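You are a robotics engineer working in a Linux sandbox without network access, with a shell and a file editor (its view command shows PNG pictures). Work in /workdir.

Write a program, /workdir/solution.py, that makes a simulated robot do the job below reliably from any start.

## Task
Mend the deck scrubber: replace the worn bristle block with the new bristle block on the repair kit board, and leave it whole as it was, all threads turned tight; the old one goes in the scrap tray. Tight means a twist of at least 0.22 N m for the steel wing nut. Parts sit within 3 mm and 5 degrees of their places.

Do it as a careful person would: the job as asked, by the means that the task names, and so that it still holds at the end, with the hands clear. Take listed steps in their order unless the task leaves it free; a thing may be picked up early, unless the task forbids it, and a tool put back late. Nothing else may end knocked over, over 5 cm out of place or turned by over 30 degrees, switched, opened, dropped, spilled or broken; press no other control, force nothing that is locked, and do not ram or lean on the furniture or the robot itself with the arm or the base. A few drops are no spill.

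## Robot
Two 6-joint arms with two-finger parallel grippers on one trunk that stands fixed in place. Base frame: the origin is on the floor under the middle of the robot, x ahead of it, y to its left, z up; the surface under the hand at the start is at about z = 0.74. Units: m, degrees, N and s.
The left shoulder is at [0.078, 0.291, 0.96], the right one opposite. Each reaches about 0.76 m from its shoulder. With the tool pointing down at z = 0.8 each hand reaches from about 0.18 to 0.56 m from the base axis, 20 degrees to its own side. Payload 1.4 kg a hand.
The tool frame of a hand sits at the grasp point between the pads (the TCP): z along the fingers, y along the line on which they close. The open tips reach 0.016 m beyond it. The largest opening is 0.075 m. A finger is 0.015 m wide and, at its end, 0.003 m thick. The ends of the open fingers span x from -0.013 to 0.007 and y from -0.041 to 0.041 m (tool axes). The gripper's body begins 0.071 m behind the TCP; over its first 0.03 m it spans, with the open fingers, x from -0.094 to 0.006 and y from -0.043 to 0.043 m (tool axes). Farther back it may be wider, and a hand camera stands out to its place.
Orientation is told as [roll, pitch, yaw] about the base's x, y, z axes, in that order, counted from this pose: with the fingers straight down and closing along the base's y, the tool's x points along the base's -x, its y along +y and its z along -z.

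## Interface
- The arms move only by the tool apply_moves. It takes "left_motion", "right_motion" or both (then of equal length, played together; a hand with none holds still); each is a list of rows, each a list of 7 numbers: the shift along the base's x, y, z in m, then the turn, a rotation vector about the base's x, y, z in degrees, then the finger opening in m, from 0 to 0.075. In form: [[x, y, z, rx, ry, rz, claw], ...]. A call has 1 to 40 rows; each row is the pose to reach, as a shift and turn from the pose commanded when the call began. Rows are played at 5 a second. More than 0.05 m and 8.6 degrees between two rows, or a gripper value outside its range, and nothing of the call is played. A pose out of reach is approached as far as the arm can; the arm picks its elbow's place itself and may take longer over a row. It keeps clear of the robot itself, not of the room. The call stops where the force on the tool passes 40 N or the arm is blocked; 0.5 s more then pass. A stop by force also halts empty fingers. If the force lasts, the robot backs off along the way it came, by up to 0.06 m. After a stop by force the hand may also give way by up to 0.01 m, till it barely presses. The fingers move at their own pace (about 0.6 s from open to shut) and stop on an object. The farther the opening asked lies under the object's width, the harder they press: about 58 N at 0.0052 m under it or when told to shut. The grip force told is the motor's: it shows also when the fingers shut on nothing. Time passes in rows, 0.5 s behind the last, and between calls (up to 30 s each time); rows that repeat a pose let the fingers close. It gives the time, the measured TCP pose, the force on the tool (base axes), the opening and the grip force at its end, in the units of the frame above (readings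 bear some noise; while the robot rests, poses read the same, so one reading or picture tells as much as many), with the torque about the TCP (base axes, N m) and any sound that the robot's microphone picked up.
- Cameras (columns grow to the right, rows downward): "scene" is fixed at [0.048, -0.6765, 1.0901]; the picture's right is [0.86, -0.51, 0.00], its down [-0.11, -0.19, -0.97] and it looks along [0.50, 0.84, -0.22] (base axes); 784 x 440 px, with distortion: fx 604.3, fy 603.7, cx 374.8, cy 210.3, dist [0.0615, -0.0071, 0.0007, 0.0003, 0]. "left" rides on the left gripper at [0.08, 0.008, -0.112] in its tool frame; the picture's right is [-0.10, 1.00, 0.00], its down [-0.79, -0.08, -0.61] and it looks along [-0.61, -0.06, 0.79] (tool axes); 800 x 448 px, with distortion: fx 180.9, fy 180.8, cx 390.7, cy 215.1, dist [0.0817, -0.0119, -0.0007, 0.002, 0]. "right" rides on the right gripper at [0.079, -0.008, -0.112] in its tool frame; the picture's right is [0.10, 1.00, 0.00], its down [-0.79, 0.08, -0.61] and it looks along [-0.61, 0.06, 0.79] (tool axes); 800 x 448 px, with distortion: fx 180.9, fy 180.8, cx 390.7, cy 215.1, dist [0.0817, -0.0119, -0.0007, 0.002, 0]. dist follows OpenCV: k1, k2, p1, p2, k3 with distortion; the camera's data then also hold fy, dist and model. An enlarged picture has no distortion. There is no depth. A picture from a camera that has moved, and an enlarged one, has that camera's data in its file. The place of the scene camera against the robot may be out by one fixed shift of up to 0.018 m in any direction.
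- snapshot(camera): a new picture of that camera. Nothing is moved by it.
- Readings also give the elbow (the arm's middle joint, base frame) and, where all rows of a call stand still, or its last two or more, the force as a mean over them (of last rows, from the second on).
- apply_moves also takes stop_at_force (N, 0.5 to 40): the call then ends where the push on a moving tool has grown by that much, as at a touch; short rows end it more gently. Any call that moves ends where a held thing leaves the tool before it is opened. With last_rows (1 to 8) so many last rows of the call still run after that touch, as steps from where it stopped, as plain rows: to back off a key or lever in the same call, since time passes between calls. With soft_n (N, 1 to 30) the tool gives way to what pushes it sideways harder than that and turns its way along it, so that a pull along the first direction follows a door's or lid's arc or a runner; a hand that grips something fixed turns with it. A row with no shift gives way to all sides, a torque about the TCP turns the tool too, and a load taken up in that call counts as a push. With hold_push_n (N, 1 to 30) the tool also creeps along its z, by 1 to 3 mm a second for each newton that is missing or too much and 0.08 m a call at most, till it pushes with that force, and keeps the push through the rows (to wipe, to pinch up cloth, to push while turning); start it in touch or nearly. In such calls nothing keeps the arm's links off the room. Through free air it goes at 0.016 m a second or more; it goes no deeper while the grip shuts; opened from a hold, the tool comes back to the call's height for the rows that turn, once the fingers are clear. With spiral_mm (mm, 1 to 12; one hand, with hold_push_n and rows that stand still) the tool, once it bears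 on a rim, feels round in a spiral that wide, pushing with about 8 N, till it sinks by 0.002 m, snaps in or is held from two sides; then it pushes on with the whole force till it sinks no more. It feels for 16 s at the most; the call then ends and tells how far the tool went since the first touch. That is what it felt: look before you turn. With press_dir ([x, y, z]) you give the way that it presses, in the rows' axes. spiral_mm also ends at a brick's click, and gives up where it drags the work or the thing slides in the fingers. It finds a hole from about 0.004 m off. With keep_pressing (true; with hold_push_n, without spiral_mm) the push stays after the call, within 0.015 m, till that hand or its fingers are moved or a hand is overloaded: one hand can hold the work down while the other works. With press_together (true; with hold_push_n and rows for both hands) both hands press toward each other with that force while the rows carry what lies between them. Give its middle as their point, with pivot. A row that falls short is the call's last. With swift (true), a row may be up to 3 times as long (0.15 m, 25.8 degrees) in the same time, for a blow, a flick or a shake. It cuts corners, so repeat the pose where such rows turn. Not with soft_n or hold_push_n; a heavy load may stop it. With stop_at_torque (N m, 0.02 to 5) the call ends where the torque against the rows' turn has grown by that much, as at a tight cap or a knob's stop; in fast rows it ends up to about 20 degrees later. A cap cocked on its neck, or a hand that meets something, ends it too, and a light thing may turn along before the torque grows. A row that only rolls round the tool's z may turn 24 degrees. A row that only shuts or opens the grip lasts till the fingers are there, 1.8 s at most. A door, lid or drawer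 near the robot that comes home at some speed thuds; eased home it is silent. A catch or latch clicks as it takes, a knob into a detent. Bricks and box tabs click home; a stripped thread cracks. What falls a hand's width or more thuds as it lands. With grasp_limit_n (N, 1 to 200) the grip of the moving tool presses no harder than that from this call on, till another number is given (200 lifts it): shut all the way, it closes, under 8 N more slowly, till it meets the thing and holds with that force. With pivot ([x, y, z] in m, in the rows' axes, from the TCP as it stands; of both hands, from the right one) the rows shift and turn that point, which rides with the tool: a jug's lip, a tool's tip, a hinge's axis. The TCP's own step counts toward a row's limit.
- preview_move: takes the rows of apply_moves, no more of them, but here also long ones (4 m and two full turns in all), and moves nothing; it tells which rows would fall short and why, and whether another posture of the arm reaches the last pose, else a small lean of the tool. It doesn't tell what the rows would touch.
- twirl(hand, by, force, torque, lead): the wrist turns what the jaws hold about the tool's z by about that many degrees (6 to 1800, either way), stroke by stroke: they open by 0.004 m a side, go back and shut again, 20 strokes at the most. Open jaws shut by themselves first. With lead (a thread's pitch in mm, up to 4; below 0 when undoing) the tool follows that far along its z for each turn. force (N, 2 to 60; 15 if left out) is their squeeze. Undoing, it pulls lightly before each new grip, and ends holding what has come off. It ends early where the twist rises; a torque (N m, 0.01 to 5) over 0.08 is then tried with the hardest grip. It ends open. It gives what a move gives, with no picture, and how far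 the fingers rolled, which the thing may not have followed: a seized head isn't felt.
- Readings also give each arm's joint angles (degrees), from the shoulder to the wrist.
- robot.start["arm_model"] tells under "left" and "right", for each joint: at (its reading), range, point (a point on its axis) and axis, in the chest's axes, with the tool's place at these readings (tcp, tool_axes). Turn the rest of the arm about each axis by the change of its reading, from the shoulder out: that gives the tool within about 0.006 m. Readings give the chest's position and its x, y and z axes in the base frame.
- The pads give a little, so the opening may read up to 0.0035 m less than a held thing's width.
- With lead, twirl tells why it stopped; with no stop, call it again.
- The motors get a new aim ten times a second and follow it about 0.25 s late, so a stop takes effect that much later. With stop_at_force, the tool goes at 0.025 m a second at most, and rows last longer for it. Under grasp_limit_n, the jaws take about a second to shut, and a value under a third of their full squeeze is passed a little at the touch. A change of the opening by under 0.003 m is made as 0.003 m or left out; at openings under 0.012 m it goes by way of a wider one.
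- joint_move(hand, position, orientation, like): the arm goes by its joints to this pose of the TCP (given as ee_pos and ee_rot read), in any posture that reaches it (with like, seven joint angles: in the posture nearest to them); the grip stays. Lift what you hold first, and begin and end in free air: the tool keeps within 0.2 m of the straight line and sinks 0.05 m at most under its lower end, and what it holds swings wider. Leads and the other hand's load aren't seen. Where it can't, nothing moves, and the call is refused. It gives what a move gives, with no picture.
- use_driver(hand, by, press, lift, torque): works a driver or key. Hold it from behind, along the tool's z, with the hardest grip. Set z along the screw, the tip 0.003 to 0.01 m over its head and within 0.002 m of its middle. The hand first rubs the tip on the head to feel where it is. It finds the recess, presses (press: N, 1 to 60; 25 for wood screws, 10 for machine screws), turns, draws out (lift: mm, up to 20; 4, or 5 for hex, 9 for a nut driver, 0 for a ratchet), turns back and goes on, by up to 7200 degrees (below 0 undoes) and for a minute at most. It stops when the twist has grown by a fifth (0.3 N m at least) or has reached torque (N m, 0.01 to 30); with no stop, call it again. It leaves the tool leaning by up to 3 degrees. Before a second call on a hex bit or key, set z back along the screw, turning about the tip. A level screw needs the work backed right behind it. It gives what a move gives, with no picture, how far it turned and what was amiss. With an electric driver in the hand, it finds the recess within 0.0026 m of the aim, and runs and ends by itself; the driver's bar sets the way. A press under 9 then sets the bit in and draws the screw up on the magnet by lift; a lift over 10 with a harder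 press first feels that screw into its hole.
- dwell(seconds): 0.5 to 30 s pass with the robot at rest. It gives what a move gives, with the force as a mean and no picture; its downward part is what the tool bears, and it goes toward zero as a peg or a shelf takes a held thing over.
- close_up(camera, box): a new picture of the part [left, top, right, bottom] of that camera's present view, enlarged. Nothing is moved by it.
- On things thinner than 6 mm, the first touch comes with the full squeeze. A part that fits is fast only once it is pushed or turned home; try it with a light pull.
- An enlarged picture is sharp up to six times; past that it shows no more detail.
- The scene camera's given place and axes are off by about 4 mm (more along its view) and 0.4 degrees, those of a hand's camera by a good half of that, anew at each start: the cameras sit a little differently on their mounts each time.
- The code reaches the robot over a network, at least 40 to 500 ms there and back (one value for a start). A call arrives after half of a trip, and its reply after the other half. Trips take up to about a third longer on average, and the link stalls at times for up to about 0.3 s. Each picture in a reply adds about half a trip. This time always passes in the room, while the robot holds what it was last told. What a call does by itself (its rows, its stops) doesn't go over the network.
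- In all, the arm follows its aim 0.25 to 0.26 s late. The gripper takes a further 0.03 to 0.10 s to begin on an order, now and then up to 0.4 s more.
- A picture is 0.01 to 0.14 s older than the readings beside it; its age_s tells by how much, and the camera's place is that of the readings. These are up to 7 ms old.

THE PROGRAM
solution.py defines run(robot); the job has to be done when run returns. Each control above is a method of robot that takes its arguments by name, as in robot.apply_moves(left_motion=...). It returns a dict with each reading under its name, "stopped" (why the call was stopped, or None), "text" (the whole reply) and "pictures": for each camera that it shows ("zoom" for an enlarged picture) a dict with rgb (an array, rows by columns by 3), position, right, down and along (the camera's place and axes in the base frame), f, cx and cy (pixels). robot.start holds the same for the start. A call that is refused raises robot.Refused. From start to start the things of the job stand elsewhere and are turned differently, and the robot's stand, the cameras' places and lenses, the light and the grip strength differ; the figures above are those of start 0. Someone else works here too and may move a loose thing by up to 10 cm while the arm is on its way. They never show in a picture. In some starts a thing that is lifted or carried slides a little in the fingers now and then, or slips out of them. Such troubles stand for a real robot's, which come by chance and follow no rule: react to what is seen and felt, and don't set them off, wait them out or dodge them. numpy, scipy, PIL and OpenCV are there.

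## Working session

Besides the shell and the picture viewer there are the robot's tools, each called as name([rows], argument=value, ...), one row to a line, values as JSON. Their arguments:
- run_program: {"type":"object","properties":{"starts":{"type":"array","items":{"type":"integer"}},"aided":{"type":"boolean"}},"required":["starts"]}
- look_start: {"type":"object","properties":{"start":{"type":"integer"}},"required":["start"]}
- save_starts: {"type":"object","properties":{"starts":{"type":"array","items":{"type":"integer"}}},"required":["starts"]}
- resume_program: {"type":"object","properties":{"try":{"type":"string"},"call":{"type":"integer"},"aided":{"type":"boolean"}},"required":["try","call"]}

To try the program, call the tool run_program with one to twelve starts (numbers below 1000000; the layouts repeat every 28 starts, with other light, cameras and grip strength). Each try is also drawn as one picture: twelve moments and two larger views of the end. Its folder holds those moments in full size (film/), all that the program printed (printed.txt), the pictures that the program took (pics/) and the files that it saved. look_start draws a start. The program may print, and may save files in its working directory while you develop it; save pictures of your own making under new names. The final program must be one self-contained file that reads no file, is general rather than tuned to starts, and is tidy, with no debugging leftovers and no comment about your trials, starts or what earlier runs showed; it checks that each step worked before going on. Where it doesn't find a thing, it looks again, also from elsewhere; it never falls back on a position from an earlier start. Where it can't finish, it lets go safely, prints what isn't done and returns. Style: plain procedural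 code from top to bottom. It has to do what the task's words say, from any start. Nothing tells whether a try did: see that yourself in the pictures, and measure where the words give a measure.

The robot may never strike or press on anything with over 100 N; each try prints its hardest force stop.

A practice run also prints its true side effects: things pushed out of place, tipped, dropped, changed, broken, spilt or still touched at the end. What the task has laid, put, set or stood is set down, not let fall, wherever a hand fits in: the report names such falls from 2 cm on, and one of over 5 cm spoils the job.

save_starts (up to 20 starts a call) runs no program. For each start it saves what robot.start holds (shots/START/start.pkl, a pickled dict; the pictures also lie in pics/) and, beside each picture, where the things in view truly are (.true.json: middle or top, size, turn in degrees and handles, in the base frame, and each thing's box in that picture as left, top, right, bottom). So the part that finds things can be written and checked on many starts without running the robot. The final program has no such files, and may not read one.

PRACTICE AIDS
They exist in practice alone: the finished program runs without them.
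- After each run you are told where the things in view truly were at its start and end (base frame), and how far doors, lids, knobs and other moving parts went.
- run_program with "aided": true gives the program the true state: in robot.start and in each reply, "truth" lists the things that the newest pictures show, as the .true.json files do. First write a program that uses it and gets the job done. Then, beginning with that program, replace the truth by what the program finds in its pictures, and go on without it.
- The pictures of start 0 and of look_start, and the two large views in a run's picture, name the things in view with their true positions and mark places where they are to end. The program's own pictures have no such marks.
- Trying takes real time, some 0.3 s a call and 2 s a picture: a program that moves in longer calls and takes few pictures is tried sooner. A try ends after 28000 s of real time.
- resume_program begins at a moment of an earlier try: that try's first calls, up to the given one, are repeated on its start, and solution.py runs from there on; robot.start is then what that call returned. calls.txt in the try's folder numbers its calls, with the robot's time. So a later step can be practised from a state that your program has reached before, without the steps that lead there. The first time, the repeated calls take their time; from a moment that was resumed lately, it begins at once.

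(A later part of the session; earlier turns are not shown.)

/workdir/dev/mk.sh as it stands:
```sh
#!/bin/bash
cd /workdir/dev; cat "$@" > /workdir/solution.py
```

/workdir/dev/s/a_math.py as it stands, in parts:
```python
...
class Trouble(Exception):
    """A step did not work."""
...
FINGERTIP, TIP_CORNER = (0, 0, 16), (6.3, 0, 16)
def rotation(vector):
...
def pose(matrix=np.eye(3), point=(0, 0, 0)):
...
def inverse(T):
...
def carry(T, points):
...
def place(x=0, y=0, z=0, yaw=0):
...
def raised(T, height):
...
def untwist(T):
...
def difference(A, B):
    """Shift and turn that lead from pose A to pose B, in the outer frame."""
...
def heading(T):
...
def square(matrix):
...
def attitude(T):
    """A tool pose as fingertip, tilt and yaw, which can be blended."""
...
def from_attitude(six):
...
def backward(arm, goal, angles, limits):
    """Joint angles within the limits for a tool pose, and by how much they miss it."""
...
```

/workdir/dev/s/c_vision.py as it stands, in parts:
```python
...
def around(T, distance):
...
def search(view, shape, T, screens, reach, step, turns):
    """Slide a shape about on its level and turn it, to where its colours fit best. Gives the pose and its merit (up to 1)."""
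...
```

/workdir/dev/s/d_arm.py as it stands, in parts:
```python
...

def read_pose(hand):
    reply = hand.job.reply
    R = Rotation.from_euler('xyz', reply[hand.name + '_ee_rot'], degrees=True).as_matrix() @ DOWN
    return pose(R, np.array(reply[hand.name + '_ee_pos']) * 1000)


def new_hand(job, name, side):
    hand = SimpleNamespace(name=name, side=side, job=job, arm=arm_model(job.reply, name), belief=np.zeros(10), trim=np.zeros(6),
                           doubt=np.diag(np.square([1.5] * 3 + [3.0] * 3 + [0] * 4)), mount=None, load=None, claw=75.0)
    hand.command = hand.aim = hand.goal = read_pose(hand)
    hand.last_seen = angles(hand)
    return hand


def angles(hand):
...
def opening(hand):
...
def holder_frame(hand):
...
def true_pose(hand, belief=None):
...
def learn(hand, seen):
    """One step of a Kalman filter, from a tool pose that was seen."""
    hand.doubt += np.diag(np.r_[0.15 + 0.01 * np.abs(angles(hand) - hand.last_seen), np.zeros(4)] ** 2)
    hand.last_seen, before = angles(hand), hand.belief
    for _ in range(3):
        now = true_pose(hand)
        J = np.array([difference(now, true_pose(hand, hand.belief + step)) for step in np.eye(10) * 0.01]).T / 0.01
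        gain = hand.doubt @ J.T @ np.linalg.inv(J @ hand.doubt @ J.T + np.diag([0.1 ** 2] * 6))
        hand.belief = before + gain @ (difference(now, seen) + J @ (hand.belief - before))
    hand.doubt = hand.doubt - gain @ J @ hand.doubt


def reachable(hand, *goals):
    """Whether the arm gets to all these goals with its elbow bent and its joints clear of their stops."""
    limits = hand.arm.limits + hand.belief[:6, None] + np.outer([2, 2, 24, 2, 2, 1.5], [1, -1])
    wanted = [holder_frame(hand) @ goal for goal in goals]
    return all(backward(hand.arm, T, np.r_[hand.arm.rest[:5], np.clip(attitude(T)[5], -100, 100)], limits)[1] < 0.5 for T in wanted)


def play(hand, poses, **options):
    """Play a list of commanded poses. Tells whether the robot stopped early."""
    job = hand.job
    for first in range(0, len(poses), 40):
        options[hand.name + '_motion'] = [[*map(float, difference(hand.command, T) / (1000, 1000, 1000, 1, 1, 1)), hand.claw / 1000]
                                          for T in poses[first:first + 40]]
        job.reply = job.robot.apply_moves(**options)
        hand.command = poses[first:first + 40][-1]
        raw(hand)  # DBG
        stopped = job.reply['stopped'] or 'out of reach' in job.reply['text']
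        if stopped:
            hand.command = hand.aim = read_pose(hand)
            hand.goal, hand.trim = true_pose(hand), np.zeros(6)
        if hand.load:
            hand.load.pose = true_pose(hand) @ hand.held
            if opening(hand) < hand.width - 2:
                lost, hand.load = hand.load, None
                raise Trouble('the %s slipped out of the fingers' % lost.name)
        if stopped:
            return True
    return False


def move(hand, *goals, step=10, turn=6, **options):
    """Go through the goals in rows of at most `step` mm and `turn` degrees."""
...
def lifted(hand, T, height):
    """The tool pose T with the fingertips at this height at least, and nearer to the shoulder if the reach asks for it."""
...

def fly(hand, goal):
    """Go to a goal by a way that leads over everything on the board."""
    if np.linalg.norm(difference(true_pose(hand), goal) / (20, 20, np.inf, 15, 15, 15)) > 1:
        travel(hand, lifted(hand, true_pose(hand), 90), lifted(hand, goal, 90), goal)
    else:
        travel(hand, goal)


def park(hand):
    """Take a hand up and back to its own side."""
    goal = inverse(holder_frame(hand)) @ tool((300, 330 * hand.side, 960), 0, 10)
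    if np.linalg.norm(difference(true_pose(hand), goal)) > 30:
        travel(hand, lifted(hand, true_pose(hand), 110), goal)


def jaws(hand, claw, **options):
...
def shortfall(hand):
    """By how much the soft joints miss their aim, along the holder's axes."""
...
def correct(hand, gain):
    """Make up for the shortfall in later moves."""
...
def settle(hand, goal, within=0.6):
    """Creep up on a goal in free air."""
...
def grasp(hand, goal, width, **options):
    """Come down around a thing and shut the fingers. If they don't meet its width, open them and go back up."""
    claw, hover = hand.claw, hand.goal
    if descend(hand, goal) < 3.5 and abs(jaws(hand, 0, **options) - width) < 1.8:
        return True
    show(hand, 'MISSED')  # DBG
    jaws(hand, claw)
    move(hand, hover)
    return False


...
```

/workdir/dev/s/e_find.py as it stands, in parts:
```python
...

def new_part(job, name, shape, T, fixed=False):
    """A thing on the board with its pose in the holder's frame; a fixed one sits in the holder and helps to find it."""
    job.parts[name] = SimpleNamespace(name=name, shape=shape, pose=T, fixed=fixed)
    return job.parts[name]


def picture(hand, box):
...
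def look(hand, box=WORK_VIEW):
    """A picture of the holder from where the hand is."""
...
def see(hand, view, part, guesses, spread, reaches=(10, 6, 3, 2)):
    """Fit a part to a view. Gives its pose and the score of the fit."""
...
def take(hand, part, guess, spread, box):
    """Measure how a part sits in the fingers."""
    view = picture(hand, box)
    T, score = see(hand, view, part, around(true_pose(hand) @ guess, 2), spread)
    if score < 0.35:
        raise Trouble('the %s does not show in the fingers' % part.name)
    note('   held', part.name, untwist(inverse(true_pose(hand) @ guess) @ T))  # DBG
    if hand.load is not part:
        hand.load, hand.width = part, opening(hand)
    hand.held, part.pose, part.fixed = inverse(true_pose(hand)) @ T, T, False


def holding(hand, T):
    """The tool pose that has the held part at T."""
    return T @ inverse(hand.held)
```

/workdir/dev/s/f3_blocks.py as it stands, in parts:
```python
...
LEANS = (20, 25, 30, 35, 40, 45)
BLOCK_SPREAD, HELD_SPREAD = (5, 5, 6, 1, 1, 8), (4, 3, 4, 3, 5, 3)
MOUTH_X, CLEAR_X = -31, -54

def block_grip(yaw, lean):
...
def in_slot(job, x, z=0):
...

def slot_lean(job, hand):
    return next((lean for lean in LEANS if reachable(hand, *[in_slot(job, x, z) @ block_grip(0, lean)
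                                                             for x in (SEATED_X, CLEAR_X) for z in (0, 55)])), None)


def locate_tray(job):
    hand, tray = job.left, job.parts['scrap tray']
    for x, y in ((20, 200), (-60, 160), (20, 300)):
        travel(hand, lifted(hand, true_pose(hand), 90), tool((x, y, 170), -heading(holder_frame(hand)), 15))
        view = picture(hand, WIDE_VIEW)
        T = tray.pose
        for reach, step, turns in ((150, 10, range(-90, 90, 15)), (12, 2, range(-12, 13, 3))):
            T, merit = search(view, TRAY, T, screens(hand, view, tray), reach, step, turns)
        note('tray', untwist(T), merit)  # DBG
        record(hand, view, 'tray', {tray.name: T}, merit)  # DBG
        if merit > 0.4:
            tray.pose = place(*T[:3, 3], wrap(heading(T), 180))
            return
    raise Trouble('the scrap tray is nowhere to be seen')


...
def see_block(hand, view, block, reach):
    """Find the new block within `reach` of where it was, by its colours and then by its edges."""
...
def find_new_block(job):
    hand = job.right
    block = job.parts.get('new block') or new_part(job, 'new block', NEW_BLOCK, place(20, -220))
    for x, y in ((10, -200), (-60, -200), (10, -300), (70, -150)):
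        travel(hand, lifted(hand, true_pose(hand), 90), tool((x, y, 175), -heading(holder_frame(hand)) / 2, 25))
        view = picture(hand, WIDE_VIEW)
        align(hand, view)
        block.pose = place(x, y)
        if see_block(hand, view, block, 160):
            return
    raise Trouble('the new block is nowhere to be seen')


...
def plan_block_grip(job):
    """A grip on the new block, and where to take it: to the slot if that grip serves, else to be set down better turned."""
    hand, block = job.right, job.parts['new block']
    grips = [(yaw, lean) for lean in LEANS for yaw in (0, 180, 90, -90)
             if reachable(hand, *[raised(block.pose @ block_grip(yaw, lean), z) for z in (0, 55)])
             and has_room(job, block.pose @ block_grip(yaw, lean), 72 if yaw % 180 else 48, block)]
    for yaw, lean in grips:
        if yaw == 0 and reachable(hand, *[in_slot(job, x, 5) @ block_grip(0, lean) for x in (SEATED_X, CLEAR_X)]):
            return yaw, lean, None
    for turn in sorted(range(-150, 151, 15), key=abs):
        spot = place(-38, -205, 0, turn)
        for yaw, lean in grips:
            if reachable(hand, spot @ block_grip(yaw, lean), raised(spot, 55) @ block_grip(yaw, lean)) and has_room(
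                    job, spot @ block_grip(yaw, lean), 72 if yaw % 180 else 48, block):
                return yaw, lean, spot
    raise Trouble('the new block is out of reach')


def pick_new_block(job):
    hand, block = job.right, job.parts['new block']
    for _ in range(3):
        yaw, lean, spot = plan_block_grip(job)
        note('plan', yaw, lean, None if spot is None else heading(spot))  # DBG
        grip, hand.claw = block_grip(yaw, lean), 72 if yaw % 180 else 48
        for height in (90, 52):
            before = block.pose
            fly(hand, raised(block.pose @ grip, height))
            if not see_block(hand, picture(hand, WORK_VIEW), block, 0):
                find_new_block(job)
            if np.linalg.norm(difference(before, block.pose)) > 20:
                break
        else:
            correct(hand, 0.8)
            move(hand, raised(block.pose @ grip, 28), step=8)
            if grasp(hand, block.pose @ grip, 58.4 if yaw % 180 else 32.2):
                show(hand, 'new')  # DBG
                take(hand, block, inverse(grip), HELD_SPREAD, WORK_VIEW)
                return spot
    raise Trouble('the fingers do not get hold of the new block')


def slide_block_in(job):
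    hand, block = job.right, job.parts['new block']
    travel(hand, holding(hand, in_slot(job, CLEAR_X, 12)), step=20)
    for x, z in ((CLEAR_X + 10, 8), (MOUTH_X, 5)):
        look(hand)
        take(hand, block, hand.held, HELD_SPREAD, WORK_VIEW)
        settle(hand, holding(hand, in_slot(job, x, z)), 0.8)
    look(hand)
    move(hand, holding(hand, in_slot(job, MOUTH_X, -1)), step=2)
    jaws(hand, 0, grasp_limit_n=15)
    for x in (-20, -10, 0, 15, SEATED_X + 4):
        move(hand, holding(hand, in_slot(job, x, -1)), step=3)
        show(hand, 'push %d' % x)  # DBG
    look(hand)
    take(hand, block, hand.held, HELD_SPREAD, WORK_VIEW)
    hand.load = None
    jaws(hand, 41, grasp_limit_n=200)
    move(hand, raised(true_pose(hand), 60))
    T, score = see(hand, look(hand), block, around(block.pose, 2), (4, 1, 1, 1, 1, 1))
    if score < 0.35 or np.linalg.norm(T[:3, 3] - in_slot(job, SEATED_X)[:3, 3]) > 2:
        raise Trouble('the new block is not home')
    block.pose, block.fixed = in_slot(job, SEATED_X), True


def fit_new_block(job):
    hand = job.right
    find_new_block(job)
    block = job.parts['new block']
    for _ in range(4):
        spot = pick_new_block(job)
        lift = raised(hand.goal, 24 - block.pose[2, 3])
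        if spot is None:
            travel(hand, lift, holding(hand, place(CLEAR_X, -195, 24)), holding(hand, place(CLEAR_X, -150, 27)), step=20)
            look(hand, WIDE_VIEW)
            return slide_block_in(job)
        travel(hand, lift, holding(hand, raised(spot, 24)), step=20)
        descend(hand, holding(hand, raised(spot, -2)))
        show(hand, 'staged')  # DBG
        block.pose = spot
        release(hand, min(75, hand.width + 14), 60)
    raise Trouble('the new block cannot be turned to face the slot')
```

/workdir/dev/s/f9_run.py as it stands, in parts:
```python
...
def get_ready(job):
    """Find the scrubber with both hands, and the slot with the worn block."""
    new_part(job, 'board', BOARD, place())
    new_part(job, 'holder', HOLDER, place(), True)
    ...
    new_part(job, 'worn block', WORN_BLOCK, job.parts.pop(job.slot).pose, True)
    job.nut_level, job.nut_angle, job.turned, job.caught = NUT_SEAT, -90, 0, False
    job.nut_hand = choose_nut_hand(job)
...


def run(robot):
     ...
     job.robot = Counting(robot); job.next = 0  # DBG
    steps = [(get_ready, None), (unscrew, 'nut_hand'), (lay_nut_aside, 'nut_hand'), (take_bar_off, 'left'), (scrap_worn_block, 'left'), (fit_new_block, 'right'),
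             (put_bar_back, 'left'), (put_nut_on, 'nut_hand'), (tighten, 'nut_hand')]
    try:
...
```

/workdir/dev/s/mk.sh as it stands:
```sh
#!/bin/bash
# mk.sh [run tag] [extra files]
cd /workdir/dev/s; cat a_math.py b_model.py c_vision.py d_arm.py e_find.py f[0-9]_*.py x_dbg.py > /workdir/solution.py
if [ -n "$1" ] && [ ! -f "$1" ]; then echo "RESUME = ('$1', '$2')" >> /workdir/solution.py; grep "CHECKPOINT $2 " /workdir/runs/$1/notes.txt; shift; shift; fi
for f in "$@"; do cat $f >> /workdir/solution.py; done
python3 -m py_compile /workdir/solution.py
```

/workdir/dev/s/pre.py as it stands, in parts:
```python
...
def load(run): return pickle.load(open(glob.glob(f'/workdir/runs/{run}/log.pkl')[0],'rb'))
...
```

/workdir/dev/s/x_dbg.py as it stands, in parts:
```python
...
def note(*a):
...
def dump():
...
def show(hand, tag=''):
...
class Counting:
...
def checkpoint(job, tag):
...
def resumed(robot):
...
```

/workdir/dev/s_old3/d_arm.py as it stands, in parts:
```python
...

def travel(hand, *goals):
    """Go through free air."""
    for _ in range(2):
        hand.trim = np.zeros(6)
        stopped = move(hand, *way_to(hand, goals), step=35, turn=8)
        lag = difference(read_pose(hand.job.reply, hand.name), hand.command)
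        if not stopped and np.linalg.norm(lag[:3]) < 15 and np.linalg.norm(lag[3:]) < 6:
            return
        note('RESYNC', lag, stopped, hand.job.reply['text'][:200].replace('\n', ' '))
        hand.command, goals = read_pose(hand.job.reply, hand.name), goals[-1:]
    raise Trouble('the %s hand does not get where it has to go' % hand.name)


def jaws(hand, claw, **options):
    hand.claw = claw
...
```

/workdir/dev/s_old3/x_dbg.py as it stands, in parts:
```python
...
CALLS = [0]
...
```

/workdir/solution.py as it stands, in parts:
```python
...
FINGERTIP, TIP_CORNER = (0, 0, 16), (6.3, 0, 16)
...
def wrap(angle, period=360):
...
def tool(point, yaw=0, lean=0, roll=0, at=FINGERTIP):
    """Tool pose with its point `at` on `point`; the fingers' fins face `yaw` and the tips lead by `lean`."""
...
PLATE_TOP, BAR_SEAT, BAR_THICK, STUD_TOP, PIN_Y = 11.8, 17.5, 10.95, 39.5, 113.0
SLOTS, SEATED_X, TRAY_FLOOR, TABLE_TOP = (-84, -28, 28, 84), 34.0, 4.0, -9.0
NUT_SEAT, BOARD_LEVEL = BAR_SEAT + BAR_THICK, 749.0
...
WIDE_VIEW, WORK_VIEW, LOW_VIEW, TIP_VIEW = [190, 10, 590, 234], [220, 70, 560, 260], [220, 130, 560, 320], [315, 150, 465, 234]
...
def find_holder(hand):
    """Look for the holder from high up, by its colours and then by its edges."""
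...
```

```bash
cd /workdir/dev/s && python3 - <<'EOF'
import re
s=open('d_arm.py').read()
def rep(s,a,b):
    assert s.count(a)==1,(s.count(a),a)
    return s.replace(a,b)
def repdef(s,name,new):
    m=re.search(r'^def %s\(.*?(?=^def |^# ---|^[A-Z_, ]+ = |\Z)'%name,s,re.S|re.M); assert m,name
    return s[:m.start()]+(new.strip('\n')+'\n\n\n' if new else '')+s[m.end():]
s=rep(s,"def read_pose(hand):","""DRIFT, SEEING_NOISE = np.array([0, 0, 0, 0.1, 0.1, 0.2, 1, 1, 1, 0.05]), np.array([0.3] * 3 + [0.15] * 3)


def read_pose(hand):""")
s=rep(s,"doubt=np.diag(np.square([1.5] * 3 + [3.0] * 3 + [0] * 4)), mount=None, load=None, claw=75.0)","doubt=np.diag(np.square([0, 1.5, 1.5, 3, 3, 3, 0, 0, 0, 0])), mount=None, load=None, claw=75.0, lost=True)")
s=rep(s,"hand.doubt += np.diag(np.r_[0.15 + 0.01 * np.abs(angles(hand) - hand.last_seen), np.zeros(4)] ** 2)","hand.doubt += np.diag((DRIFT * (1 + np.linalg.norm(angles(hand) - hand.last_seen) / 50)) ** 2)")
s=rep(s,"np.diag([0.1 ** 2] * 6))","np.diag(SEEING_NOISE ** 2))")
s=repdef(s,'reachable','''
def reachable(hand, *goals):
    """Whether the arm gets to all these goals with its elbow bent and its joints clear of their stops."""
    limits = hand.arm.limits + hand.belief[:6, None] + np.outer([2, 2, 24, 2, 2, 1.5], [1, -1])
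    wanted = [holder_frame(hand) @ goal for goal in goals]
    seeds = [np.r_[hand.arm.rest[:5], np.clip(hand.side * attitude(T)[5] + 30, -100, 100)] for T in wanted]
    return all(backward(hand.arm, T, seed, limits)[1] < 0.5 for T, seed in zip(wanted, seeds))
''')
s=rep(s,"""            if opening(hand) < hand.width - 2:
""","""            if opening(hand) < hand.width / 2:
""")
s=repdef(s,'way_to','''
def way(hand, start, goal, leg=np.inf):
    """Poses that take the fingertips straight from start to goal; the fins never swing past the robot's side."""
    frame = holder_frame(hand)
    a, b = attitude(frame @ start), attitude(frame @ goal)
    count = int(max(np.linalg.norm((b - a)[:3]) // leg, np.linalg.norm((b - a)[3:]) // 7.5)) + 1
    return [inverse(frame) @ from_attitude(a + (b - a) * (k + 1) / count) for k in range(count)]
''')
s=repdef(s,'travel','''
def travel(hand, *goals):
    """Go through free air, and back again if something is in the way."""
    hand.trim = np.zeros(6)
    for goal in goals:
        start = true_pose(hand)
        move(hand, *way(hand, start, goal), step=35, turn=8)
        miss = difference(true_pose(hand), goal)
        if np.linalg.norm(miss[:3]) > 18 or np.linalg.norm(miss[3:]) > 7:
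            note('BLOCKED', miss, hand.job.reply['text'][:200].replace('\\n', ' '))  # DBG
            move(hand, *way(hand, hand.goal, start), step=35, turn=8)
            raise Trouble('the %s hand does not get where it has to go' % hand.name)
''')
s=repdef(s,'fly','''
def fly(hand, goal):
    """Go to a goal by a way that leads over everything on the board."""
    if np.linalg.norm(difference(true_pose(hand), goal) / (20, 20, np.inf, 15, 15, 15)) > 1:
        rise(hand)
        travel(hand, lifted(hand, goal, 90))
    travel(hand, goal)
''')
s=rep(s,"def fly(hand, goal):",'''def rise(hand):
    if carry(true_pose(hand), FINGERTIP)[2] < 85:
        travel(hand, lifted(hand, true_pose(hand), 95))


def fly(hand, goal):''')
s=rep(s,"        travel(hand, lifted(hand, true_pose(hand), 110), goal)","        rise(hand)\n        travel(hand, goal)")
s=repdef(s,'descend','''
def descend(hand, goal):
    """Come down on a goal in stages, each of which corrects the one before. Tells whether the hand got there."""
    for height in (11, 0, 0, 0):
        correct(hand, 0.8 if height or hand.goal[2, 3] > goal[2, 3] + 1 else 0.5)
        move(hand, raised(goal, height), step=5)
        note('   descend', height, difference(true_pose(hand), goal)[:3])  # DBG
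        if true_pose(hand)[2, 3] - goal[2, 3] < 2.5:
            return True
    return False
''')
s=rep(s,"if descend(hand, goal) < 3.5 and abs","if descend(hand, goal) and abs")
s=rep(s,"""    jaws(hand, claw)
    move(hand, hover)""","""    jaws(hand, claw)
    travel(hand, hover)""")
s=repdef(s,'release','''
def release(hand, claw, height):
    hand.load = None
    jaws(hand, claw, grasp_limit_n=200)
    move(hand, raised(hand.goal, height))
''')
open('d_arm.py','w').write(s.rstrip('\n')+'\n\n\n')

s=open('e_find.py').read()
s=repdef(s,'take','')
s=repdef(s,'holding','')
s=repdef(s,'new_part','''
def new_part(job, name, shape, T, fixed=False):
    """A thing on the board with its pose in the holder's frame; a fixed one sits in the holder and helps to find it."""
    job.parts[name] = SimpleNamespace(name=name, shape=shape, pose=T, fixed=fixed)
    return job.parts[name]
''')
open('e_find.py','w').write(s)
EOF
cat > f0_carry.py <<'EOF'
# ---------------------------------------------------------------- carrying

def take(hand, part, grip, box, spread, put_away=None):
    """Note that the hand holds a part by this grip, how to see it there, and how to get rid of it after a mishap."""
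    hand.load, hand.width, hand.grip, hand.held, part.fixed = part, opening(hand), grip, inverse(grip), False
    hand.box, hand.spread, hand.put_away = box, spread, put_away


def holding(hand, T):
    """The tool pose that has the held part at T."""
    return T @ inverse(hand.held)


def see_load(hand):
    """Measure how the part sits in the fingers; it may have slid down or swung about them."""
    part, view, now = hand.load, picture(hand, hand.box), true_pose(hand)
    T, score = see(hand, view, part, around(now @ hand.held, 2), hand.spread)
    if score < 0.5:
        swings = [place(*FINGERTIP) @ pose(rotation([0, angle, 0])) @ place(*np.negative(FINGERTIP)) for angle in (-15, 0, 15)]
        guesses = [raised(now @ swing @ hand.held, -drop) for swing in swings for drop in (0, 5, 10, 16)]
        T, score = see(hand, view, part, [T] + guesses, hand.spread)
    if score < 0.38:
        raise Trouble('the %s does not show in the fingers' % part.name)
    note('   held', part.name, untwist(inverse(now @ hand.held) @ T), 'all', untwist(hand.grip @ inverse(now) @ T), 'w', opening(hand), 'at', T[:3, 3])  # DBG
    hand.held, part.pose = inverse(now) @ T, T


def check_grip(hand):
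    """A part that has slid far in the fingers cannot be fitted; it has to be put down and taken anew."""
    if abs(opening(hand) - hand.width) > 1.2 or np.abs(untwist(hand.grip @ hand.held) / (9, 9, 9, 15, 15, 15)).max() > 1:
        raise Trouble('the %s has slid in the fingers' % hand.load.name)


def level(T, height):
    return place(*T[:2, 3], height, heading(T))


def lift(hand, height, over_holder=True):
    """Raise the held part, level, until all of it is about this high; under a load the joints trail by a good deal."""
    part, goal = hand.load, level(hand.load.pose, height)
    corners = np.vstack([body.points for body in part.shape])
    for _ in range(5):
        move(hand, holding(hand, goal), step=4)
        if over_holder:
            look(hand)
        see_load(hand)
        if carry(part.pose, corners)[:, 2].min() > height - 3.5:
            return
        correct(hand, 0.7)
    raise Trouble('the %s does not come up' % part.name)


def haul(hand, *places):
    """Carry the held part through these poses in short legs, with an eye on it, and go back a leg if it meets something."""
    for T in places:
        while True:
            before, legs = hand.goal, way(hand, hand.goal, holding(hand, T), 30)
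            stopped = move(hand, legs[0], step=15)
            if stopped or np.linalg.norm(shortfall(hand)[:2]) > 10:
                show(hand, 'MET')  # DBG
                move(hand, before)
                raise Trouble('the %s has met something on its way' % hand.load.name)
            correct(hand, 0.3)
            if len(legs) % 2:
                see_load(hand)
            if len(legs) == 1:
                break


def lower(hand):
    """Go down until the held part bears on something."""
    for _ in range(16):
        if move(hand, raised(hand.goal, -4)) or difference(read_pose(hand), hand.command)[2] < -5:
            break
    show(hand, 'lowered')  # DBG


def set_down(hand, spot, claw):
    part = hand.load
    hand.trim[2], hand.put_away = 0, None
    move(hand, holding(hand, raised(spot, 4)), step=5)
    lower(hand)
    note('   set down', part.name, untwist(part.pose))  # DBG
    part.pose = level(part.pose, spot[2, 3])
    release(hand, claw, 60)


def let_go(hand):
    """After a mishap: put away what the hand holds, or at least put it down, then open the hand and take it up."""
    with suppress(Trouble):
        if hand.load and hand.put_away:
            hand.put_away(hand.job)
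    with suppress(Trouble):
        if hand.load:
            lower(hand)
    hand.load = None
    if hand.claw == 0:
        jaws(hand, min(opening(hand) + 10, 75), grasp_limit_n=200)
    with suppress(Trouble):
        rise(hand)


EOF
sed -i '1i from contextlib import suppress' a_math.py; sed -n '/^def descend/,/^def grasp/p' d_arm.py
```

```text
def descend(hand, goal):
    """Come down on a goal in stages, each of which corrects the one before. Tells whether the hand got there."""
    for height in (11, 0, 0, 0):
        correct(hand, 0.8 if height or hand.goal[2, 3] > goal[2, 3] + 1 else 0.5)
        move(hand, raised(goal, height), step=5)
        note('   descend', height, difference(true_pose(hand), goal)[:3])  # DBG
        if true_pose(hand)[2, 3] - goal[2, 3] < 2.5:
            return True
    return False


def grasp(hand, goal, width, **options):
```

```bash
cd /workdir/dev/s && cat > ed.py <<'EOF'
import re
def rep(s,a,b):
    assert s.count(a)==1,(s.count(a),a)
    return s.replace(a,b)
def repdef(s,name,new):
    m=re.search(r'^def %s\(.*?(?=^def |^# ---|^[A-Z_, ]+ = |\Z)'%name,s,re.S|re.M); assert m,name
    return s[:m.start()]+(new.strip('\n')+'\n\n\n' if new else '')+s[m.end():]
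class F:
    def __init__(s,name): s.n=name; s.s=open('/workdir/dev/s/'+name).read()
    def rep(s,a,b): s.s=rep(s.s,a,b); return s
    def d(s,name,new): s.s=repdef(s.s,name,new); return s
    def __enter__(s): return s
    def __exit__(s,t,*a):
        if t is None: open('/workdir/dev/s/'+s.n,'w').write(s.s.rstrip('\n')+'\n\n\n')
EOF
python3 - <<'EOF'
exec(open('/workdir/dev/s/ed.py').read())
with F('d_arm.py') as f:
    f.d('descend','''
def descend(hand, goal):
    """Come down on a goal in stages, each of which corrects the one before. Tells whether the hand got there."""
    for height, gain in ((11, 0.8), (0, 0.8), (0, 0.6), (0, 0.6)):
        correct(hand, gain)
        move(hand, raised(goal, height), step=5)
        above = true_pose(hand)[2, 3] - goal[2, 3]
        if height == 0 and not 2 < above < 5:
            break
    note('   descend', difference(true_pose(hand), goal)[:3])  # DBG
    return above < 3
''')
with F('f0_carry.py') as f:
    f.d('haul','''
def haul(hand, *places):
    """Carry the held part through these poses in short legs, with an eye on it, and go back a leg if it meets something."""
    part = hand.load
    for T in places:
        legs = [leg @ hand.held for leg in way(hand, holding(hand, level(part.pose, T[2, 3])), holding(hand, T), 30)]
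        for number, leg in enumerate(legs, 1 - len(legs)):
            before = hand.goal
            if move(hand, holding(hand, leg), step=15) or np.linalg.norm(shortfall(hand)[:2]) > 10:
                show(hand, 'MET')  # DBG
                move(hand, before)
                raise Trouble('the %s has met something on its way' % part.name)
            correct(hand, 0.3)
            if number % 2 == 0:
                see_load(hand)
''')
EOF
cat > f1_nut.py <<'EOF'
# ---------------------------------------------------------------- the wing nut
# Its angle is that of the wing which points to the blocks, and grows as it is undone.

PITCH, NUT_FREE, NUT_HEIGHT, WING, HUB = 1.25, 35.5, 45, 2.8, 15.4
THREAD, WING_TORQUE, HUB_TORQUE = 2200, 0.75, {1: 1.5, -1: 1.15}
ON_STUD_SPREAD, NUT_GRIP = (1.5, 1.5, 2, 0.1, 0.1, 10), tool((0, -14, 12), -90, 10)


def wing_grip(job, angle):
    """The near wing between the fingertips; the hand can go right round the stud like this."""
    return place(*job.nut_middle, yaw=angle) @ tool((-14, 0, 12), 0, job.nut_lean)


def hub_grip(job, angle):
    """The hub between the fingertips, so that they drive the wings like a fork."""
    return place(*job.nut_middle, yaw=angle) @ tool((-2, 0, 2), 0, 40, at=TIP_CORNER)


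def choose_nut_hand(job):
    for job.nut_lean in (7, 10, 13, 16):
        for hand in job.hands:
            if reachable(hand, *[raised(wing_grip(job, angle), 12) for angle in (-98, -45, 0, 45, 78)]):
                return hand
    raise Trouble('the wing nut is out of reach')


def note_nut_on_stud(job, height, angle):
    job.nut_middle, job.nut_angle, job.turned, job.effort = np.array([0, 0, height], float), angle, 0, None
    wind_to(job, angle)


def wind_to(job, angle):
    """Note that the nut has turned to this angle."""
    job.turned += angle - job.nut_angle
    job.nut_middle[2] = np.clip(job.nut_middle[2] + (angle - job.nut_angle) * PITCH / 360, NUT_SEAT, NUT_FREE)
    job.nut_angle = angle
    job.parts['wing nut'].pose = place(z=job.nut_middle[2], yaw=angle + 90)


def see_wings(job, hand):
    """Look at the nut on the stud. Tells by how much its angle differs from what was thought."""
    nut, view = job.parts['wing nut'], look(hand)
    T = see(hand, view, nut, [nut.pose @ place(yaw=turn) for turn in range(0, 180, 12)], ON_STUD_SPREAD, (6, 4, 3, 2))[0]
    T, score = see(hand, view, nut, around(T, 1.5) + [T @ place(yaw=-7), T @ place(yaw=7)], ON_STUD_SPREAD, (4, 3, 2, 2))
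    if score < 0.35 or np.linalg.norm(T[:2, 3]) > 5:
        raise Trouble('the wing nut does not show on the stud')
    change = wrap(heading(T) - heading(nut.pose), 180)
    job.nut_middle += (T[:3, 3] - (0, 0, 1) - job.nut_middle) * (0.7, 0.7, 0.25)
    wind_to(job, job.nut_angle + change)
    return change


def hand_angle(T):
    return wrap(heading(T) + 180)


def resistance(hand, sense):
    return -sense * hand.job.reply[hand.name + '_moment'][2]


def grip_nut(job, sense):
    """Grip the nut for a stroke: by a wing, or if that has just stalled and there is room for it, by the hub."""
    hand = job.nut_hand

    def choice():
        job.nut_angle = wrap(job.nut_angle + 8 + 10 * sense, 180) - 8 - 10 * sense
        return hub_grip if job.effort == 'stalled' and -63 < sense * job.nut_angle < 20 else wing_grip

    for _ in range(6):
        grip = choice()
        hand.claw = 22 if grip is hub_grip else 13
        travel(hand, raised(grip(job, min(job.nut_angle, 83)), 24))
        change = see_wings(job, hand)
        if abs(change) < 10 and choice() is grip and grasp(hand, grip(job, min(job.nut_angle, 83)), HUB if grip is hub_grip else WING):
            hand.width = opening(hand)
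            return grip
    raise Trouble('the fingers do not get hold of the wing nut')


def wind(job, grip, end, limit):
    """Turn the hand about the stud to `end`. Tells whether the nut withstood the torque `limit`, or pried the fingers apart."""
    hand = job.nut_hand
    sense, wary = np.sign(end - hand_angle(hand.goal)), 0
    trail = []  # DBG
    while sense * (end - hand_angle(hand.goal)) > 1:
        angle = hand_angle(hand.goal)
        if wary <= 0 and abs(resistance(hand, sense)) < 0.3 * limit and abs(end - angle) > 20:
            rows = np.linspace(angle, end, int(abs(end - angle) / (6 if grip is wing_grip else 3)) + 2)[1:]
            wary = 3 * move(hand, *[grip(job, row) for row in rows], stop_at_torque=0.33 * limit)
        elif move(hand, grip(job, angle + np.clip(end - angle, -2.5, 2.5))):
            return True
        else:
            wary -= 1
        trail.append('%.0f:%.0f/%.2f/%.1f%s' % (hand_angle(hand.goal), hand_angle(true_pose(hand)), resistance(hand, sense), opening(hand), job.reply.get('sound') or ''))  # DBG
        pried = grip is wing_grip and opening(hand) > hand.width + 1.1
        if resistance(hand, sense) > (0.25 if pried else limit):
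            note('stroke STALL', grip.__name__, 'from', job.nut_angle, 'turned', job.turned, 'level', job.nut_middle, 't', job.reply['time'], ' '.join(trail))  # DBG
            return True
    note('stroke', grip.__name__, 'from', job.nut_angle, 'turned', job.turned, 'level', job.nut_middle, 't', job.reply['time'], ' '.join(trail))  # DBG
    return False


def holds_fast(job):
    """A tight nut withstands the way back too, unlike one that has caught on a block. It is then turned tight again."""
    hand = job.nut_hand
    angle, reached = hand_angle(hand.goal), resistance(hand, -1)
    return wind(job, wing_grip, angle + 20, max(0.7 * reached, 0.35)) and wind(job, wing_grip, angle - 10, WING_TORQUE)


def stroke(job, sense):
    """Grip the nut, turn it on and let go. Tells whether it is tight.

    Near their seat the wings may catch on the corners of the blocks, and then need the stronger grip."""
    hand = job.nut_hand
    grip, tight = grip_nut(job, sense), False
    if grip is wing_grip:
        stalled = wind(job, grip, 90 * sense - 8, WING_TORQUE)
        tight = sense < 0 and stalled and job.effort and job.nut_angle - hand_angle(hand.goal) < 30 and holds_fast(job)
        job.effort = 'stalled' if stalled else None
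    else:
        wind(job, grip, job.nut_angle + sense * min(65, 65 - sense * job.nut_angle), HUB_TORQUE[sense])
        job.effort = 'forced'
    reached = hand_angle(true_pose(hand))
    wind_to(job, reached if grip is wing_grip else reached - sense * min(20, abs(reached - job.nut_angle)))
    hand.goal = grip(job, reached)
    release(hand, 22 if grip is hub_grip else 13, 24)
    return tight


def unscrew(job):
    """Turn the nut until its thread has run out and its wings stand along the bar."""
    fly(job.nut_hand, raised(wing_grip(job, -90), 50))
    see_wings(job, job.nut_hand)
    for _ in range(45):
        if job.turned > THREAD + 70 and abs(wrap(job.nut_angle - 85, 180)) < 12:
            return
        stroke(job, 1)
    raise Trouble('the wing nut does not come loose')


def tighten(job):
    fly(job.nut_hand, raised(wing_grip(job, 80), 50))
    see_wings(job, job.nut_hand)
    for _ in range(45):
        if stroke(job, -1):
            note('TIGHT angle', job.nut_angle, 'turned', job.turned, 'level', job.nut_middle)  # DBG
            return
    raise Trouble('the wing nut does not get tight')


def on_stud(nut):
    return np.linalg.norm(nut.pose[:2, 3]) < 3 and nut.pose[2, 3] < STUD_TOP - 0.9


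def pick_nut(job):
    """Take the nut by its far wing, which leaves it in the camera's sight, and lift it higher than the stud."""
    hand, nut = job.nut_hand, job.parts['wing nut']
    hand.claw = 13
    for height in (50, 24, 24, 24):
        nut.pose = place(*nut.pose[:3, 3], wrap(heading(nut.pose), 180))
        fly(hand, raised(nut.pose @ NUT_GRIP, height))
        guesses = [guess @ place(yaw=turn) for guess in around(nut.pose, 3) for turn in (-12, 0, 12)]
        T, score = see(hand, look(hand), nut, guesses, (4, 4, 0.3, 0.1, 0.1, 10))
        if score < 0.4:
            raise Trouble('the wing nut is not where it was')
        nut.pose = level(T, nut.pose[2, 3])
        if height < 50 and grasp(hand, nut.pose @ NUT_GRIP, WING):
            take(hand, nut, NUT_GRIP, TIP_VIEW, (3, 3, 3, 3, 3, 3))
            lift(hand, NUT_HEIGHT)
            hand.put_away = lay_nut_aside
            return
    raise Trouble('the fingers do not get hold of the wing nut')


def lay_nut_aside(job):
    hand, nut = job.nut_hand, job.parts['wing nut']
    spot = place(-25, 60, PLATE_TOP) if job.slot < 0 else place(-68, 170, 0)
    lift(hand, NUT_HEIGHT)
    haul(hand, place(-25, nut.pose[1, 3], NUT_HEIGHT), level(spot, 34))
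    set_down(hand, spot, 13)


def take_nut_off(job):
    if on_stud(job.parts['wing nut']):
        unscrew(job)
        checkpoint(job, 'unscrew')  # DBG
        job.turned -= 200
        pick_nut(job)
        lay_nut_aside(job)


def set_nut_on_stud(job):
    hand, nut = job.nut_hand, job.parts['wing nut']
    over = place(z=STUD_TOP + 4)
    pick_nut(job)
    haul(hand, place(-25, 0, NUT_HEIGHT), place(z=NUT_HEIGHT))
    for _ in range(4):
        check_grip(hand)
        for _ in range(3):
            settle(hand, holding(hand, over), 0.4)
            look(hand)
            see_load(hand)
            if np.linalg.norm(nut.pose[:2, 3]) < 0.7:
                break
        move(hand, holding(hand, place(z=NUT_FREE - 2)), step=1.5)
        look(hand)
        see_load(hand)
        if on_stud(nut):
            note_nut_on_stud(job, NUT_FREE, heading(nut.pose) + 90)
            return release(hand, 13, 24)
        lift(hand, NUT_HEIGHT)
    raise Trouble('the wing nut does not go onto the stud')


def put_nut_back(job):
    if not on_stud(job.parts['wing nut']):
        set_nut_on_stud(job)
        checkpoint(job, 'nut_on')  # DBG
    tighten(job)


EOF
cat > f2_bar.py <<'EOF'
# ---------------------------------------------------------------- the clamp bar
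# In its place the blocks leave room for the fingers only at its ends, and it is too heavy to be carried by one end.
# So its left end is raised over the stud and swung out about the right pin; there it can be taken by its middle.
# A stance is the bar's swing and pitch about that pin, and the lean of the fingers against the bar, which pivots between them.

BAR_MIDDLE, BAR_WIDTH, BAR_HEIGHT, BAR_SPREAD = tool((0, 0, 3.5), -90, 15), 21.5, 41, (5, 5, 5, 4, 8, 4)
END_PINCH, PAD = (0, 118, 7), (0.5, 0, 13.5)
SWING, OVER_STUD, RESTING, SLANTED, UPRIGHT = 22, 13, -4, 38, 14


def swung(swing, pitch):
    return place(0, -PIN_Y, BAR_SEAT, swing) @ pose(rotation([pitch, 0, 0])) @ place(0, PIN_Y)


def end_grip(lean):
    return tool(END_PINCH, -90, lean, at=PAD)


def stance_of(bar):
    along = bar.pose[:3, 1]
    swing = np.degrees(np.arctan2(-along[0], along[1]))
    return np.array([swing, np.degrees(np.arcsin(along[2])), SLANTED if swing < 12 else UPRIGHT])


def unrolled(bar):
    swing, pitch, _ = stance_of(bar)
    return place(*bar.pose[:3, 3], swing) @ pose(rotation([pitch, 0, 0]))


def on_pin(bar):
    x, y, z = carry(bar.pose, (0, -PIN_Y, 0))
    return np.hypot(x, y + PIN_Y) < 6 and z < 29.5


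def in_place(bar):
    return np.abs(carry(bar.pose, [(0, -PIN_Y, 0), (0, PIN_Y, 0)]) - [(0, -PIN_Y, BAR_SEAT), (0, PIN_Y, BAR_SEAT)]).max() < 6


def see_bar(job, height=70):
    hand, bar = job.left, job.parts['clamp bar']
    bar.fixed = False
    fly(hand, raised(unrolled(bar) @ BAR_MIDDLE, height))
    T, score = see(hand, look(hand), bar, around(bar.pose, 5), BAR_SPREAD, (14, 8, 5, 3, 2))
    if score < 0.55:
        raise Trouble('the clamp bar is not where it was')
    bar.pose = T
    if in_place(bar):
        bar.pose, bar.fixed = swung(0, 0), True


def take_bar_end(job):
    """Gives the stance in which the bar was taken."""
    hand, bar = job.left, job.parts['clamp bar']
    stance = stance_of(bar)
    goal, hand.claw = unrolled(bar) @ end_grip(stance[2]), 33
    for height in (60, 24, 24, 24):
        fly(hand, raised(goal, height))
        look(hand)
        if height < 60 and grasp(hand, goal, BAR_WIDTH):
            take(hand, bar, end_grip(stance[2]), WORK_VIEW, BAR_SPREAD)
            return stance
    raise Trouble('the fingers do not get hold of the clamp bar')


def guide_bar(job, first, last, step):
    """Lead the held end of the bar about the right pin, from one stance to another."""
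    hand = job.left
    slide = np.linalg.norm(carry(true_pose(hand), PAD) - (0, -PIN_Y, BAR_SEAT)) - END_PINCH[1] - PIN_Y
    stances = np.linspace(first, last, 2 if first is last else 5)[1:]
    hand.held = inverse(end_grip(last[2]))
    stopped = move(hand, *[swung(swing, pitch) @ place(y=slide) @ end_grip(lean) for swing, pitch, lean in stances], step=step, turn=3)
    show(hand, 'guide %s %.1f' % (np.array(last), slide))  # DBG
    if stopped or np.linalg.norm(shortfall(hand)[:2]) > 10:
        raise Trouble('the clamp bar does not swing freely')


def hold_bar_at(job, stance):
    look(job.left)
    for _ in range(2):
        guide_bar(job, stance, stance, 4)
        correct(job.left, 0.45)


def swing_bar(job, swing):
    """Raise the bar's left end higher than the stud and swing it to this angle. Gives the stance it then has."""
    stance = take_bar_end(job)
    high, there = (stance[0], OVER_STUD, SLANTED), (swing, OVER_STUD, SLANTED)
    guide_bar(job, stance, high, 4)
    hold_bar_at(job, high)
    for first, last in zip(np.linspace(high, there, 4), np.linspace(high, there, 4)[1:]):
        guide_bar(job, first, last, 8)
    return there


def swing_bar_out(job):
    hand = job.left
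    guide_bar(job, swing_bar(job, SWING), (SWING, RESTING + 1, UPRIGHT), 5)
    hand.trim[2] = 0
    lower(hand)
    release(hand, 35, 30)
    job.parts['clamp bar'].pose = swung(SWING, RESTING) @ pose(rotation([0, -12, 0]))


def swing_bar_in(job):
    hand, bar = job.left, job.parts['clamp bar']
    high, half, low = swing_bar(job, 0), (0, 6, SLANTED), (0, -0.5, SLANTED)
    for _ in range(3):
        for above, below in ((high, half), (half, low)):
            hold_bar_at(job, above)
            guide_bar(job, above, below, 3)
        if bar.pose[2, 3] < BAR_SEAT + 6:
            bar.pose = swung(0, 0)
            return release(hand, 33, 50)
        guide_bar(job, low, high, 4)
    raise Trouble('the clamp bar does not go down over the stud')


def pick_bar(job):
    """Take the bar by its middle and lift it higher than the pins."""
    hand, bar = job.left, job.parts['clamp bar']
    hand.claw = 35
    for _ in range(3):
        see_bar(job, 24)
        if grasp(hand, unrolled(bar) @ BAR_MIDDLE, BAR_WIDTH):
            take(hand, bar, BAR_MIDDLE, LOW_VIEW, BAR_SPREAD, lay_bar_aside)
            see_load(hand)
            return lift(hand, BAR_HEIGHT)
    raise Trouble('the fingers do not get hold of the clamp bar')


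def lay_bar_aside(job):
    hand, spot = job.left, place(-77, 0, 0)
    if hand.load.pose[2, 3] < BAR_HEIGHT - 3:
        lift(hand, BAR_HEIGHT)
    haul(hand, level(spot, BAR_HEIGHT))
    set_down(hand, spot, 35)


def hang_bar_on_pin(job):
    hand, bar = job.left, job.parts['clamp bar']
    over = swung(SWING, 0)
    pick_bar(job)
    haul(hand, level(over, BAR_HEIGHT))
    for _ in range(4):
        check_grip(hand)
        for _ in range(4):
            settle(hand, holding(hand, level(over, 38)))
            look(hand)
            see_load(hand)
            miss = carry(bar.pose, (0, -PIN_Y, 0)) - (0, -PIN_Y, 38)
            note('   hole', miss)  # DBG
            if np.linalg.norm(miss * (1, 1, 0.25)) < 1.3:
                break
        move(hand, holding(hand, raised(over, 3)), step=2)
        look(hand)
        see_load(hand)
        if on_pin(bar):
            move(hand, holding(hand, swung(SWING, RESTING)), step=3)
            release(hand, 35, 40)
            bar.pose = swung(SWING, RESTING) @ pose(rotation([0, -12, 0]))
            return
        lift(hand, BAR_HEIGHT)
    raise Trouble('the clamp bar does not go onto its pin')


def take_bar_off(job):
    bar = job.parts['clamp bar']
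    if not bar.fixed:
        see_bar(job)
    if on_pin(bar) and stance_of(bar)[0] < SWING - 5:
        swing_bar_out(job)
        see_bar(job)
    if carry(bar.pose, (0, -PIN_Y, 0))[0] > -55 or bar.pose[2, 3] > 5:
        pick_bar(job)
        lay_bar_aside(job)


def put_bar_back(job):
    bar = job.parts['clamp bar']
    see_bar(job)
    if not on_pin(bar):
        hang_bar_on_pin(job)
        see_bar(job)
    if on_pin(bar) and not in_place(bar):
        swing_bar_in(job)
        see_bar(job)
    if not in_place(bar):
        raise Trouble('the clamp bar is not in its place')


EOF
python3 - <<'EOF'
exec(open('/workdir/dev/s/ed.py').read())
with F('f3_blocks.py') as f:
    f.rep("MOUTH_X, CLEAR_X = -31, -54","MOUTH_X, CLEAR_X, WORN_HEIGHT, NEW_HEIGHT = -31, -54, 45, 27")
    f.d('slot_lean','''
def entered(job, block):
    """Whether a block lies in the slot or at its mouth."""
    x, y, z = block.pose[:3, 3]
    return x > MOUTH_X - 6 and abs(y - job.slot) < 8 and z < PLATE_TOP + 9 and abs(heading(block.pose)) < 15


def take_block_in_slot(job, hand, block):
    grips = (block_grip(0, lean) for lean in LEANS)
    grip = next((grip for grip in grips if reachable(hand, *[in_slot(job, x, z) @ grip for x in (SEATED_X, CLEAR_X) for z in (0, 55)])), None)
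    if grip is None:
        raise Trouble('the slot is out of reach')
    hand.claw = 41
    for height in (60, 24, 24, 24):
        fly(hand, raised(block.pose @ grip, height))
        view = look(hand)
        if not block.fixed:
            block.pose = see(hand, view, block, around(block.pose, 3), (6, 2, 1, 1, 1, 3))[0]
        if height < 60 and grasp(hand, block.pose @ grip, BLOCK_WIDTH, grasp_limit_n=18):
            take(hand, block, grip, WORK_VIEW, HELD_SPREAD)
            hand.held = inverse(true_pose(hand)) @ block.pose
            return
    raise Trouble('the fingers do not get hold of the %s' % block.name)


def slide(job, hand, x, z):
    """Slide the held block along its slot, and ease off if it jams."""
    before = hand.goal
    stopped = move(hand, holding(hand, in_slot(job, x, z)), step=4)
    show(hand, 'slide %d' % x)  # DBG
    if stopped or abs(shortfall(hand)[0]) > 13:
        move(hand, before)
        raise Trouble('the %s jams in the slot' % hand.load.name)


def draw_out(job, hand):
    """Draw the held block out of the slot and clear of the holder."""
    block = hand.load
    for x, z in ((14, 0.5), (-6, 2), (MOUTH_X, 4)):
        if x < block.pose[0, 3]:
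            slide(job, hand, x, z)
            correct(hand, 0.4)
    jaws(hand, 0, grasp_limit_n=200)
    for _ in range(4):
        look(hand)
        see_load(hand)
        if block.pose[0, 3] < -24:
            return move(hand, holding(hand, in_slot(job, CLEAR_X, 12)))
        correct(hand, 0.4)
        slide(job, hand, MOUTH_X, 2)
    raise Trouble('the %s does not slide out' % block.name)
''')
    f.rep("BLOCK_SPREAD, HELD_SPREAD = (5, 5, 6, 1, 1, 8), (4, 3, 4, 3, 5, 3)","BLOCK_WIDTH, BLOCK_LENGTH, BLOCK_SPREAD, HELD_SPREAD = 32.2, 58.6, (5, 5, 6, 1, 1, 8), (4, 3, 4, 3, 5, 3)")
    f.rep("""        travel(hand, lifted(hand, true_pose(hand), 90), tool((x, y, 170), -heading(holder_frame(hand)), 15))""","""        fly(hand, tool((x, y, 170), -heading(holder_frame(hand)), 15))""")
    f.rep("""        travel(hand, lifted(hand, true_pose(hand), 90), tool((x, y, 175), -heading(holder_frame(hand)) / 2, 25))""","""        fly(hand, tool((x, y, 175), -heading(holder_frame(hand)) / 2, 25))""")
    f.d('scrap_worn_block','''
def lay_in_tray(job):
    hand, tray = job.left, job.parts['scrap tray']
    lift(hand, WORN_HEIGHT, hand.load.pose[1, 3] < 80)
    if hand.load.pose[1, 3] < 150:
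        haul(hand, place(CLEAR_X, 165, WORN_HEIGHT))
    haul(hand, level(tray.pose, WORN_HEIGHT - 3))
    set_down(hand, raised(tray.pose, TRAY_FLOOR), 48)


def scrap_worn_block(job):
    hand, worn = job.left, job.parts['worn block']
    locate_tray(job)
    if not entered(job, worn):
        raise Trouble('the worn block is lost')
    take_block_in_slot(job, hand, worn)
    draw_out(job, hand)
    hand.put_away = lay_in_tray
    lay_in_tray(job)
''')
    f.d('pick_new_block','''
def pick_new_block(job):
    """Take the new block and lift it. Tells whether this grip serves for the slot."""
    hand, block = job.right, job.parts['new block']
    for _ in range(3):
        yaw, lean, spot = plan_block_grip(job)
        note('plan', yaw, lean, None if spot is None else heading(spot))  # DBG
        grip, hand.claw = block_grip(yaw, lean), 72 if yaw % 180 else 48
        for height in (90, 52):
            before = block.pose
            fly(hand, raised(block.pose @ grip, height))
            if not see_block(hand, picture(hand, WORK_VIEW), block, 0):
                find_new_block(job)
            if np.linalg.norm(difference(before, block.pose)) > 20:
                break
        else:
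            correct(hand, 0.8)
            move(hand, raised(block.pose @ grip, 28), step=8)
            if grasp(hand, block.pose @ grip, BLOCK_LENGTH if yaw % 180 else BLOCK_WIDTH):
                take(hand, block, grip, WORK_VIEW, HELD_SPREAD, stand_new_block)
                job.stand = place(-38, -205) if spot is None else spot
                see_load(hand)
                lift(hand, NEW_HEIGHT, False)
                return spot is None
    raise Trouble('the fingers do not get hold of the new block')


def stand_new_block(job):
    """Stand the new block on the board beside the holder."""
    hand, block = job.right, job.parts['new block']
    if entered(job, block):
        draw_out(job, hand)
    if block.pose[1, 3] > -150 and block.pose[0, 3] < -35:
        haul(hand, place(CLEAR_X, -180, NEW_HEIGHT))
    haul(hand, level(job.stand, NEW_HEIGHT))
    set_down(hand, job.stand, min(75, hand.width + 14))


def bring_to_slot(job):
    hand, block = job.right, job.parts['new block']
    for y, box in ((min(block.pose[1, 3], -185), None), (-150, WIDE_VIEW), (job.slot, WORK_VIEW)):
        haul(hand, place(CLEAR_X, y, NEW_HEIGHT))
        check_grip(hand)
        if box:
            look(hand, box)
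    for x, z in ((CLEAR_X + 10, 8), (MOUTH_X, 5)):
        settle(hand, holding(hand, in_slot(job, x, z)), 0.8)
        look(hand)
        see_load(hand)
        check_grip(hand)
    move(hand, holding(hand, in_slot(job, MOUTH_X, -1)), step=2)
    jaws(hand, 0, grasp_limit_n=15)
''')
    f.d('slide_block_in','''
def push_home(job):
    hand, block = job.right, job.parts['new block']
    for x in (-20, -10, 0, 15, SEATED_X + 4):
        if x > block.pose[0, 3]:
            slide(job, hand, x, -1)
    look(hand)
    see_load(hand)
    hand.goal = true_pose(hand)
    release(hand, 41, 60)
    T, score = see(hand, look(hand), block, around(block.pose, 2), (4, 1, 1, 1, 1, 1))
    if score < 0.35 or np.abs(T[:3, 3] - in_slot(job, SEATED_X)[:3, 3] - (0.5, 0, 0)).max() > 2:
        raise Trouble('the new block is not home')
    block.pose, block.fixed = in_slot(job, SEATED_X), True
''')
    f.d('fit_new_block','''
def fit_new_block(job):
    block = job.parts.get('new block')
    if block and entered(job, block):
        take_block_in_slot(job, job.right, block)
        return push_home(job)
    find_new_block(job)
    for _ in range(4):
        if pick_new_block(job):
            bring_to_slot(job)
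            return push_home(job)
        stand_new_block(job)
    raise Trouble('the new block cannot be turned to face the slot')
''')
with F('f9_run.py') as f:
    f.rep("job.nut_level, job.nut_angle, job.turned, job.caught = NUT_SEAT, -90, 0, False","note_nut_on_stud(job, NUT_SEAT, -90)")
    f.d('run','''
def attempt(job, step, hand):
    """Do a step with this hand while the other keeps away. After a mishap, the step starts over from what is then seen."""
    for tries_left in range(4, -1, -1):
        try:
            for other in job.hands:
                if other is not hand:
                    park(other)
            if hand.lost:
                find_holder(hand)
            return step(job)
        except Trouble as trouble:
            note('TROUBLE', trouble, job.reply['time'])  # DBG
            checkpoint(job, 'trouble%d' % CALLS[0])  # DBG
            let_go(hand)
            if not tries_left:
                raise


def run(robot):
    job = SimpleNamespace(robot=robot, reply=robot.start, parts={})
    job = resumed(robot) or job  # DBG
    if 'left' not in vars(job):  # DBG
     job.left, job.right = job.hands = new_hand(job, 'left', 1), new_hand(job, 'right', -1)
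     job.robot = Counting(robot); job.next = 0  # DBG
    try:
        if 'nut_hand' not in vars(job):  # DBG
         get_ready(job)
        steps = [(take_nut_off, job.nut_hand), (take_bar_off, job.left), (scrap_worn_block, job.left),
                 (fit_new_block, job.right), (put_bar_back, job.left), (put_nut_back, job.nut_hand)]
        for step, hand in steps[job.next:]:
            note('=====', step.__name__, job.reply['time'])  # DBG
            attempt(job, step, hand)
            job.next += 1; checkpoint(job, step.__name__)  # DBG
        for hand in job.hands:
            park(hand)
    except Trouble as trouble:
        note('GIVEN UP', trouble)  # DBG
        print('Not done:', trouble)
    finally:
        dump()  # DBG
''')
EOF
cat x_dbg.py | grep -n pickle.dump; ./mk.sh; python3 -m pyflakes /workdir/solution.py 2>&1 | head
```

```text
19:    pickle.dump(RAW, open('raw.pkl', 'wb')); pickle.dump(LOG, open('log.pkl', 'wb'))
38:    pickle.dump((job, CALLS[0]), open(f'cp_{tag}.pkl', 'wb')); job.robot, job.reply = robot, reply
python3.13: No module named pyflakes
```

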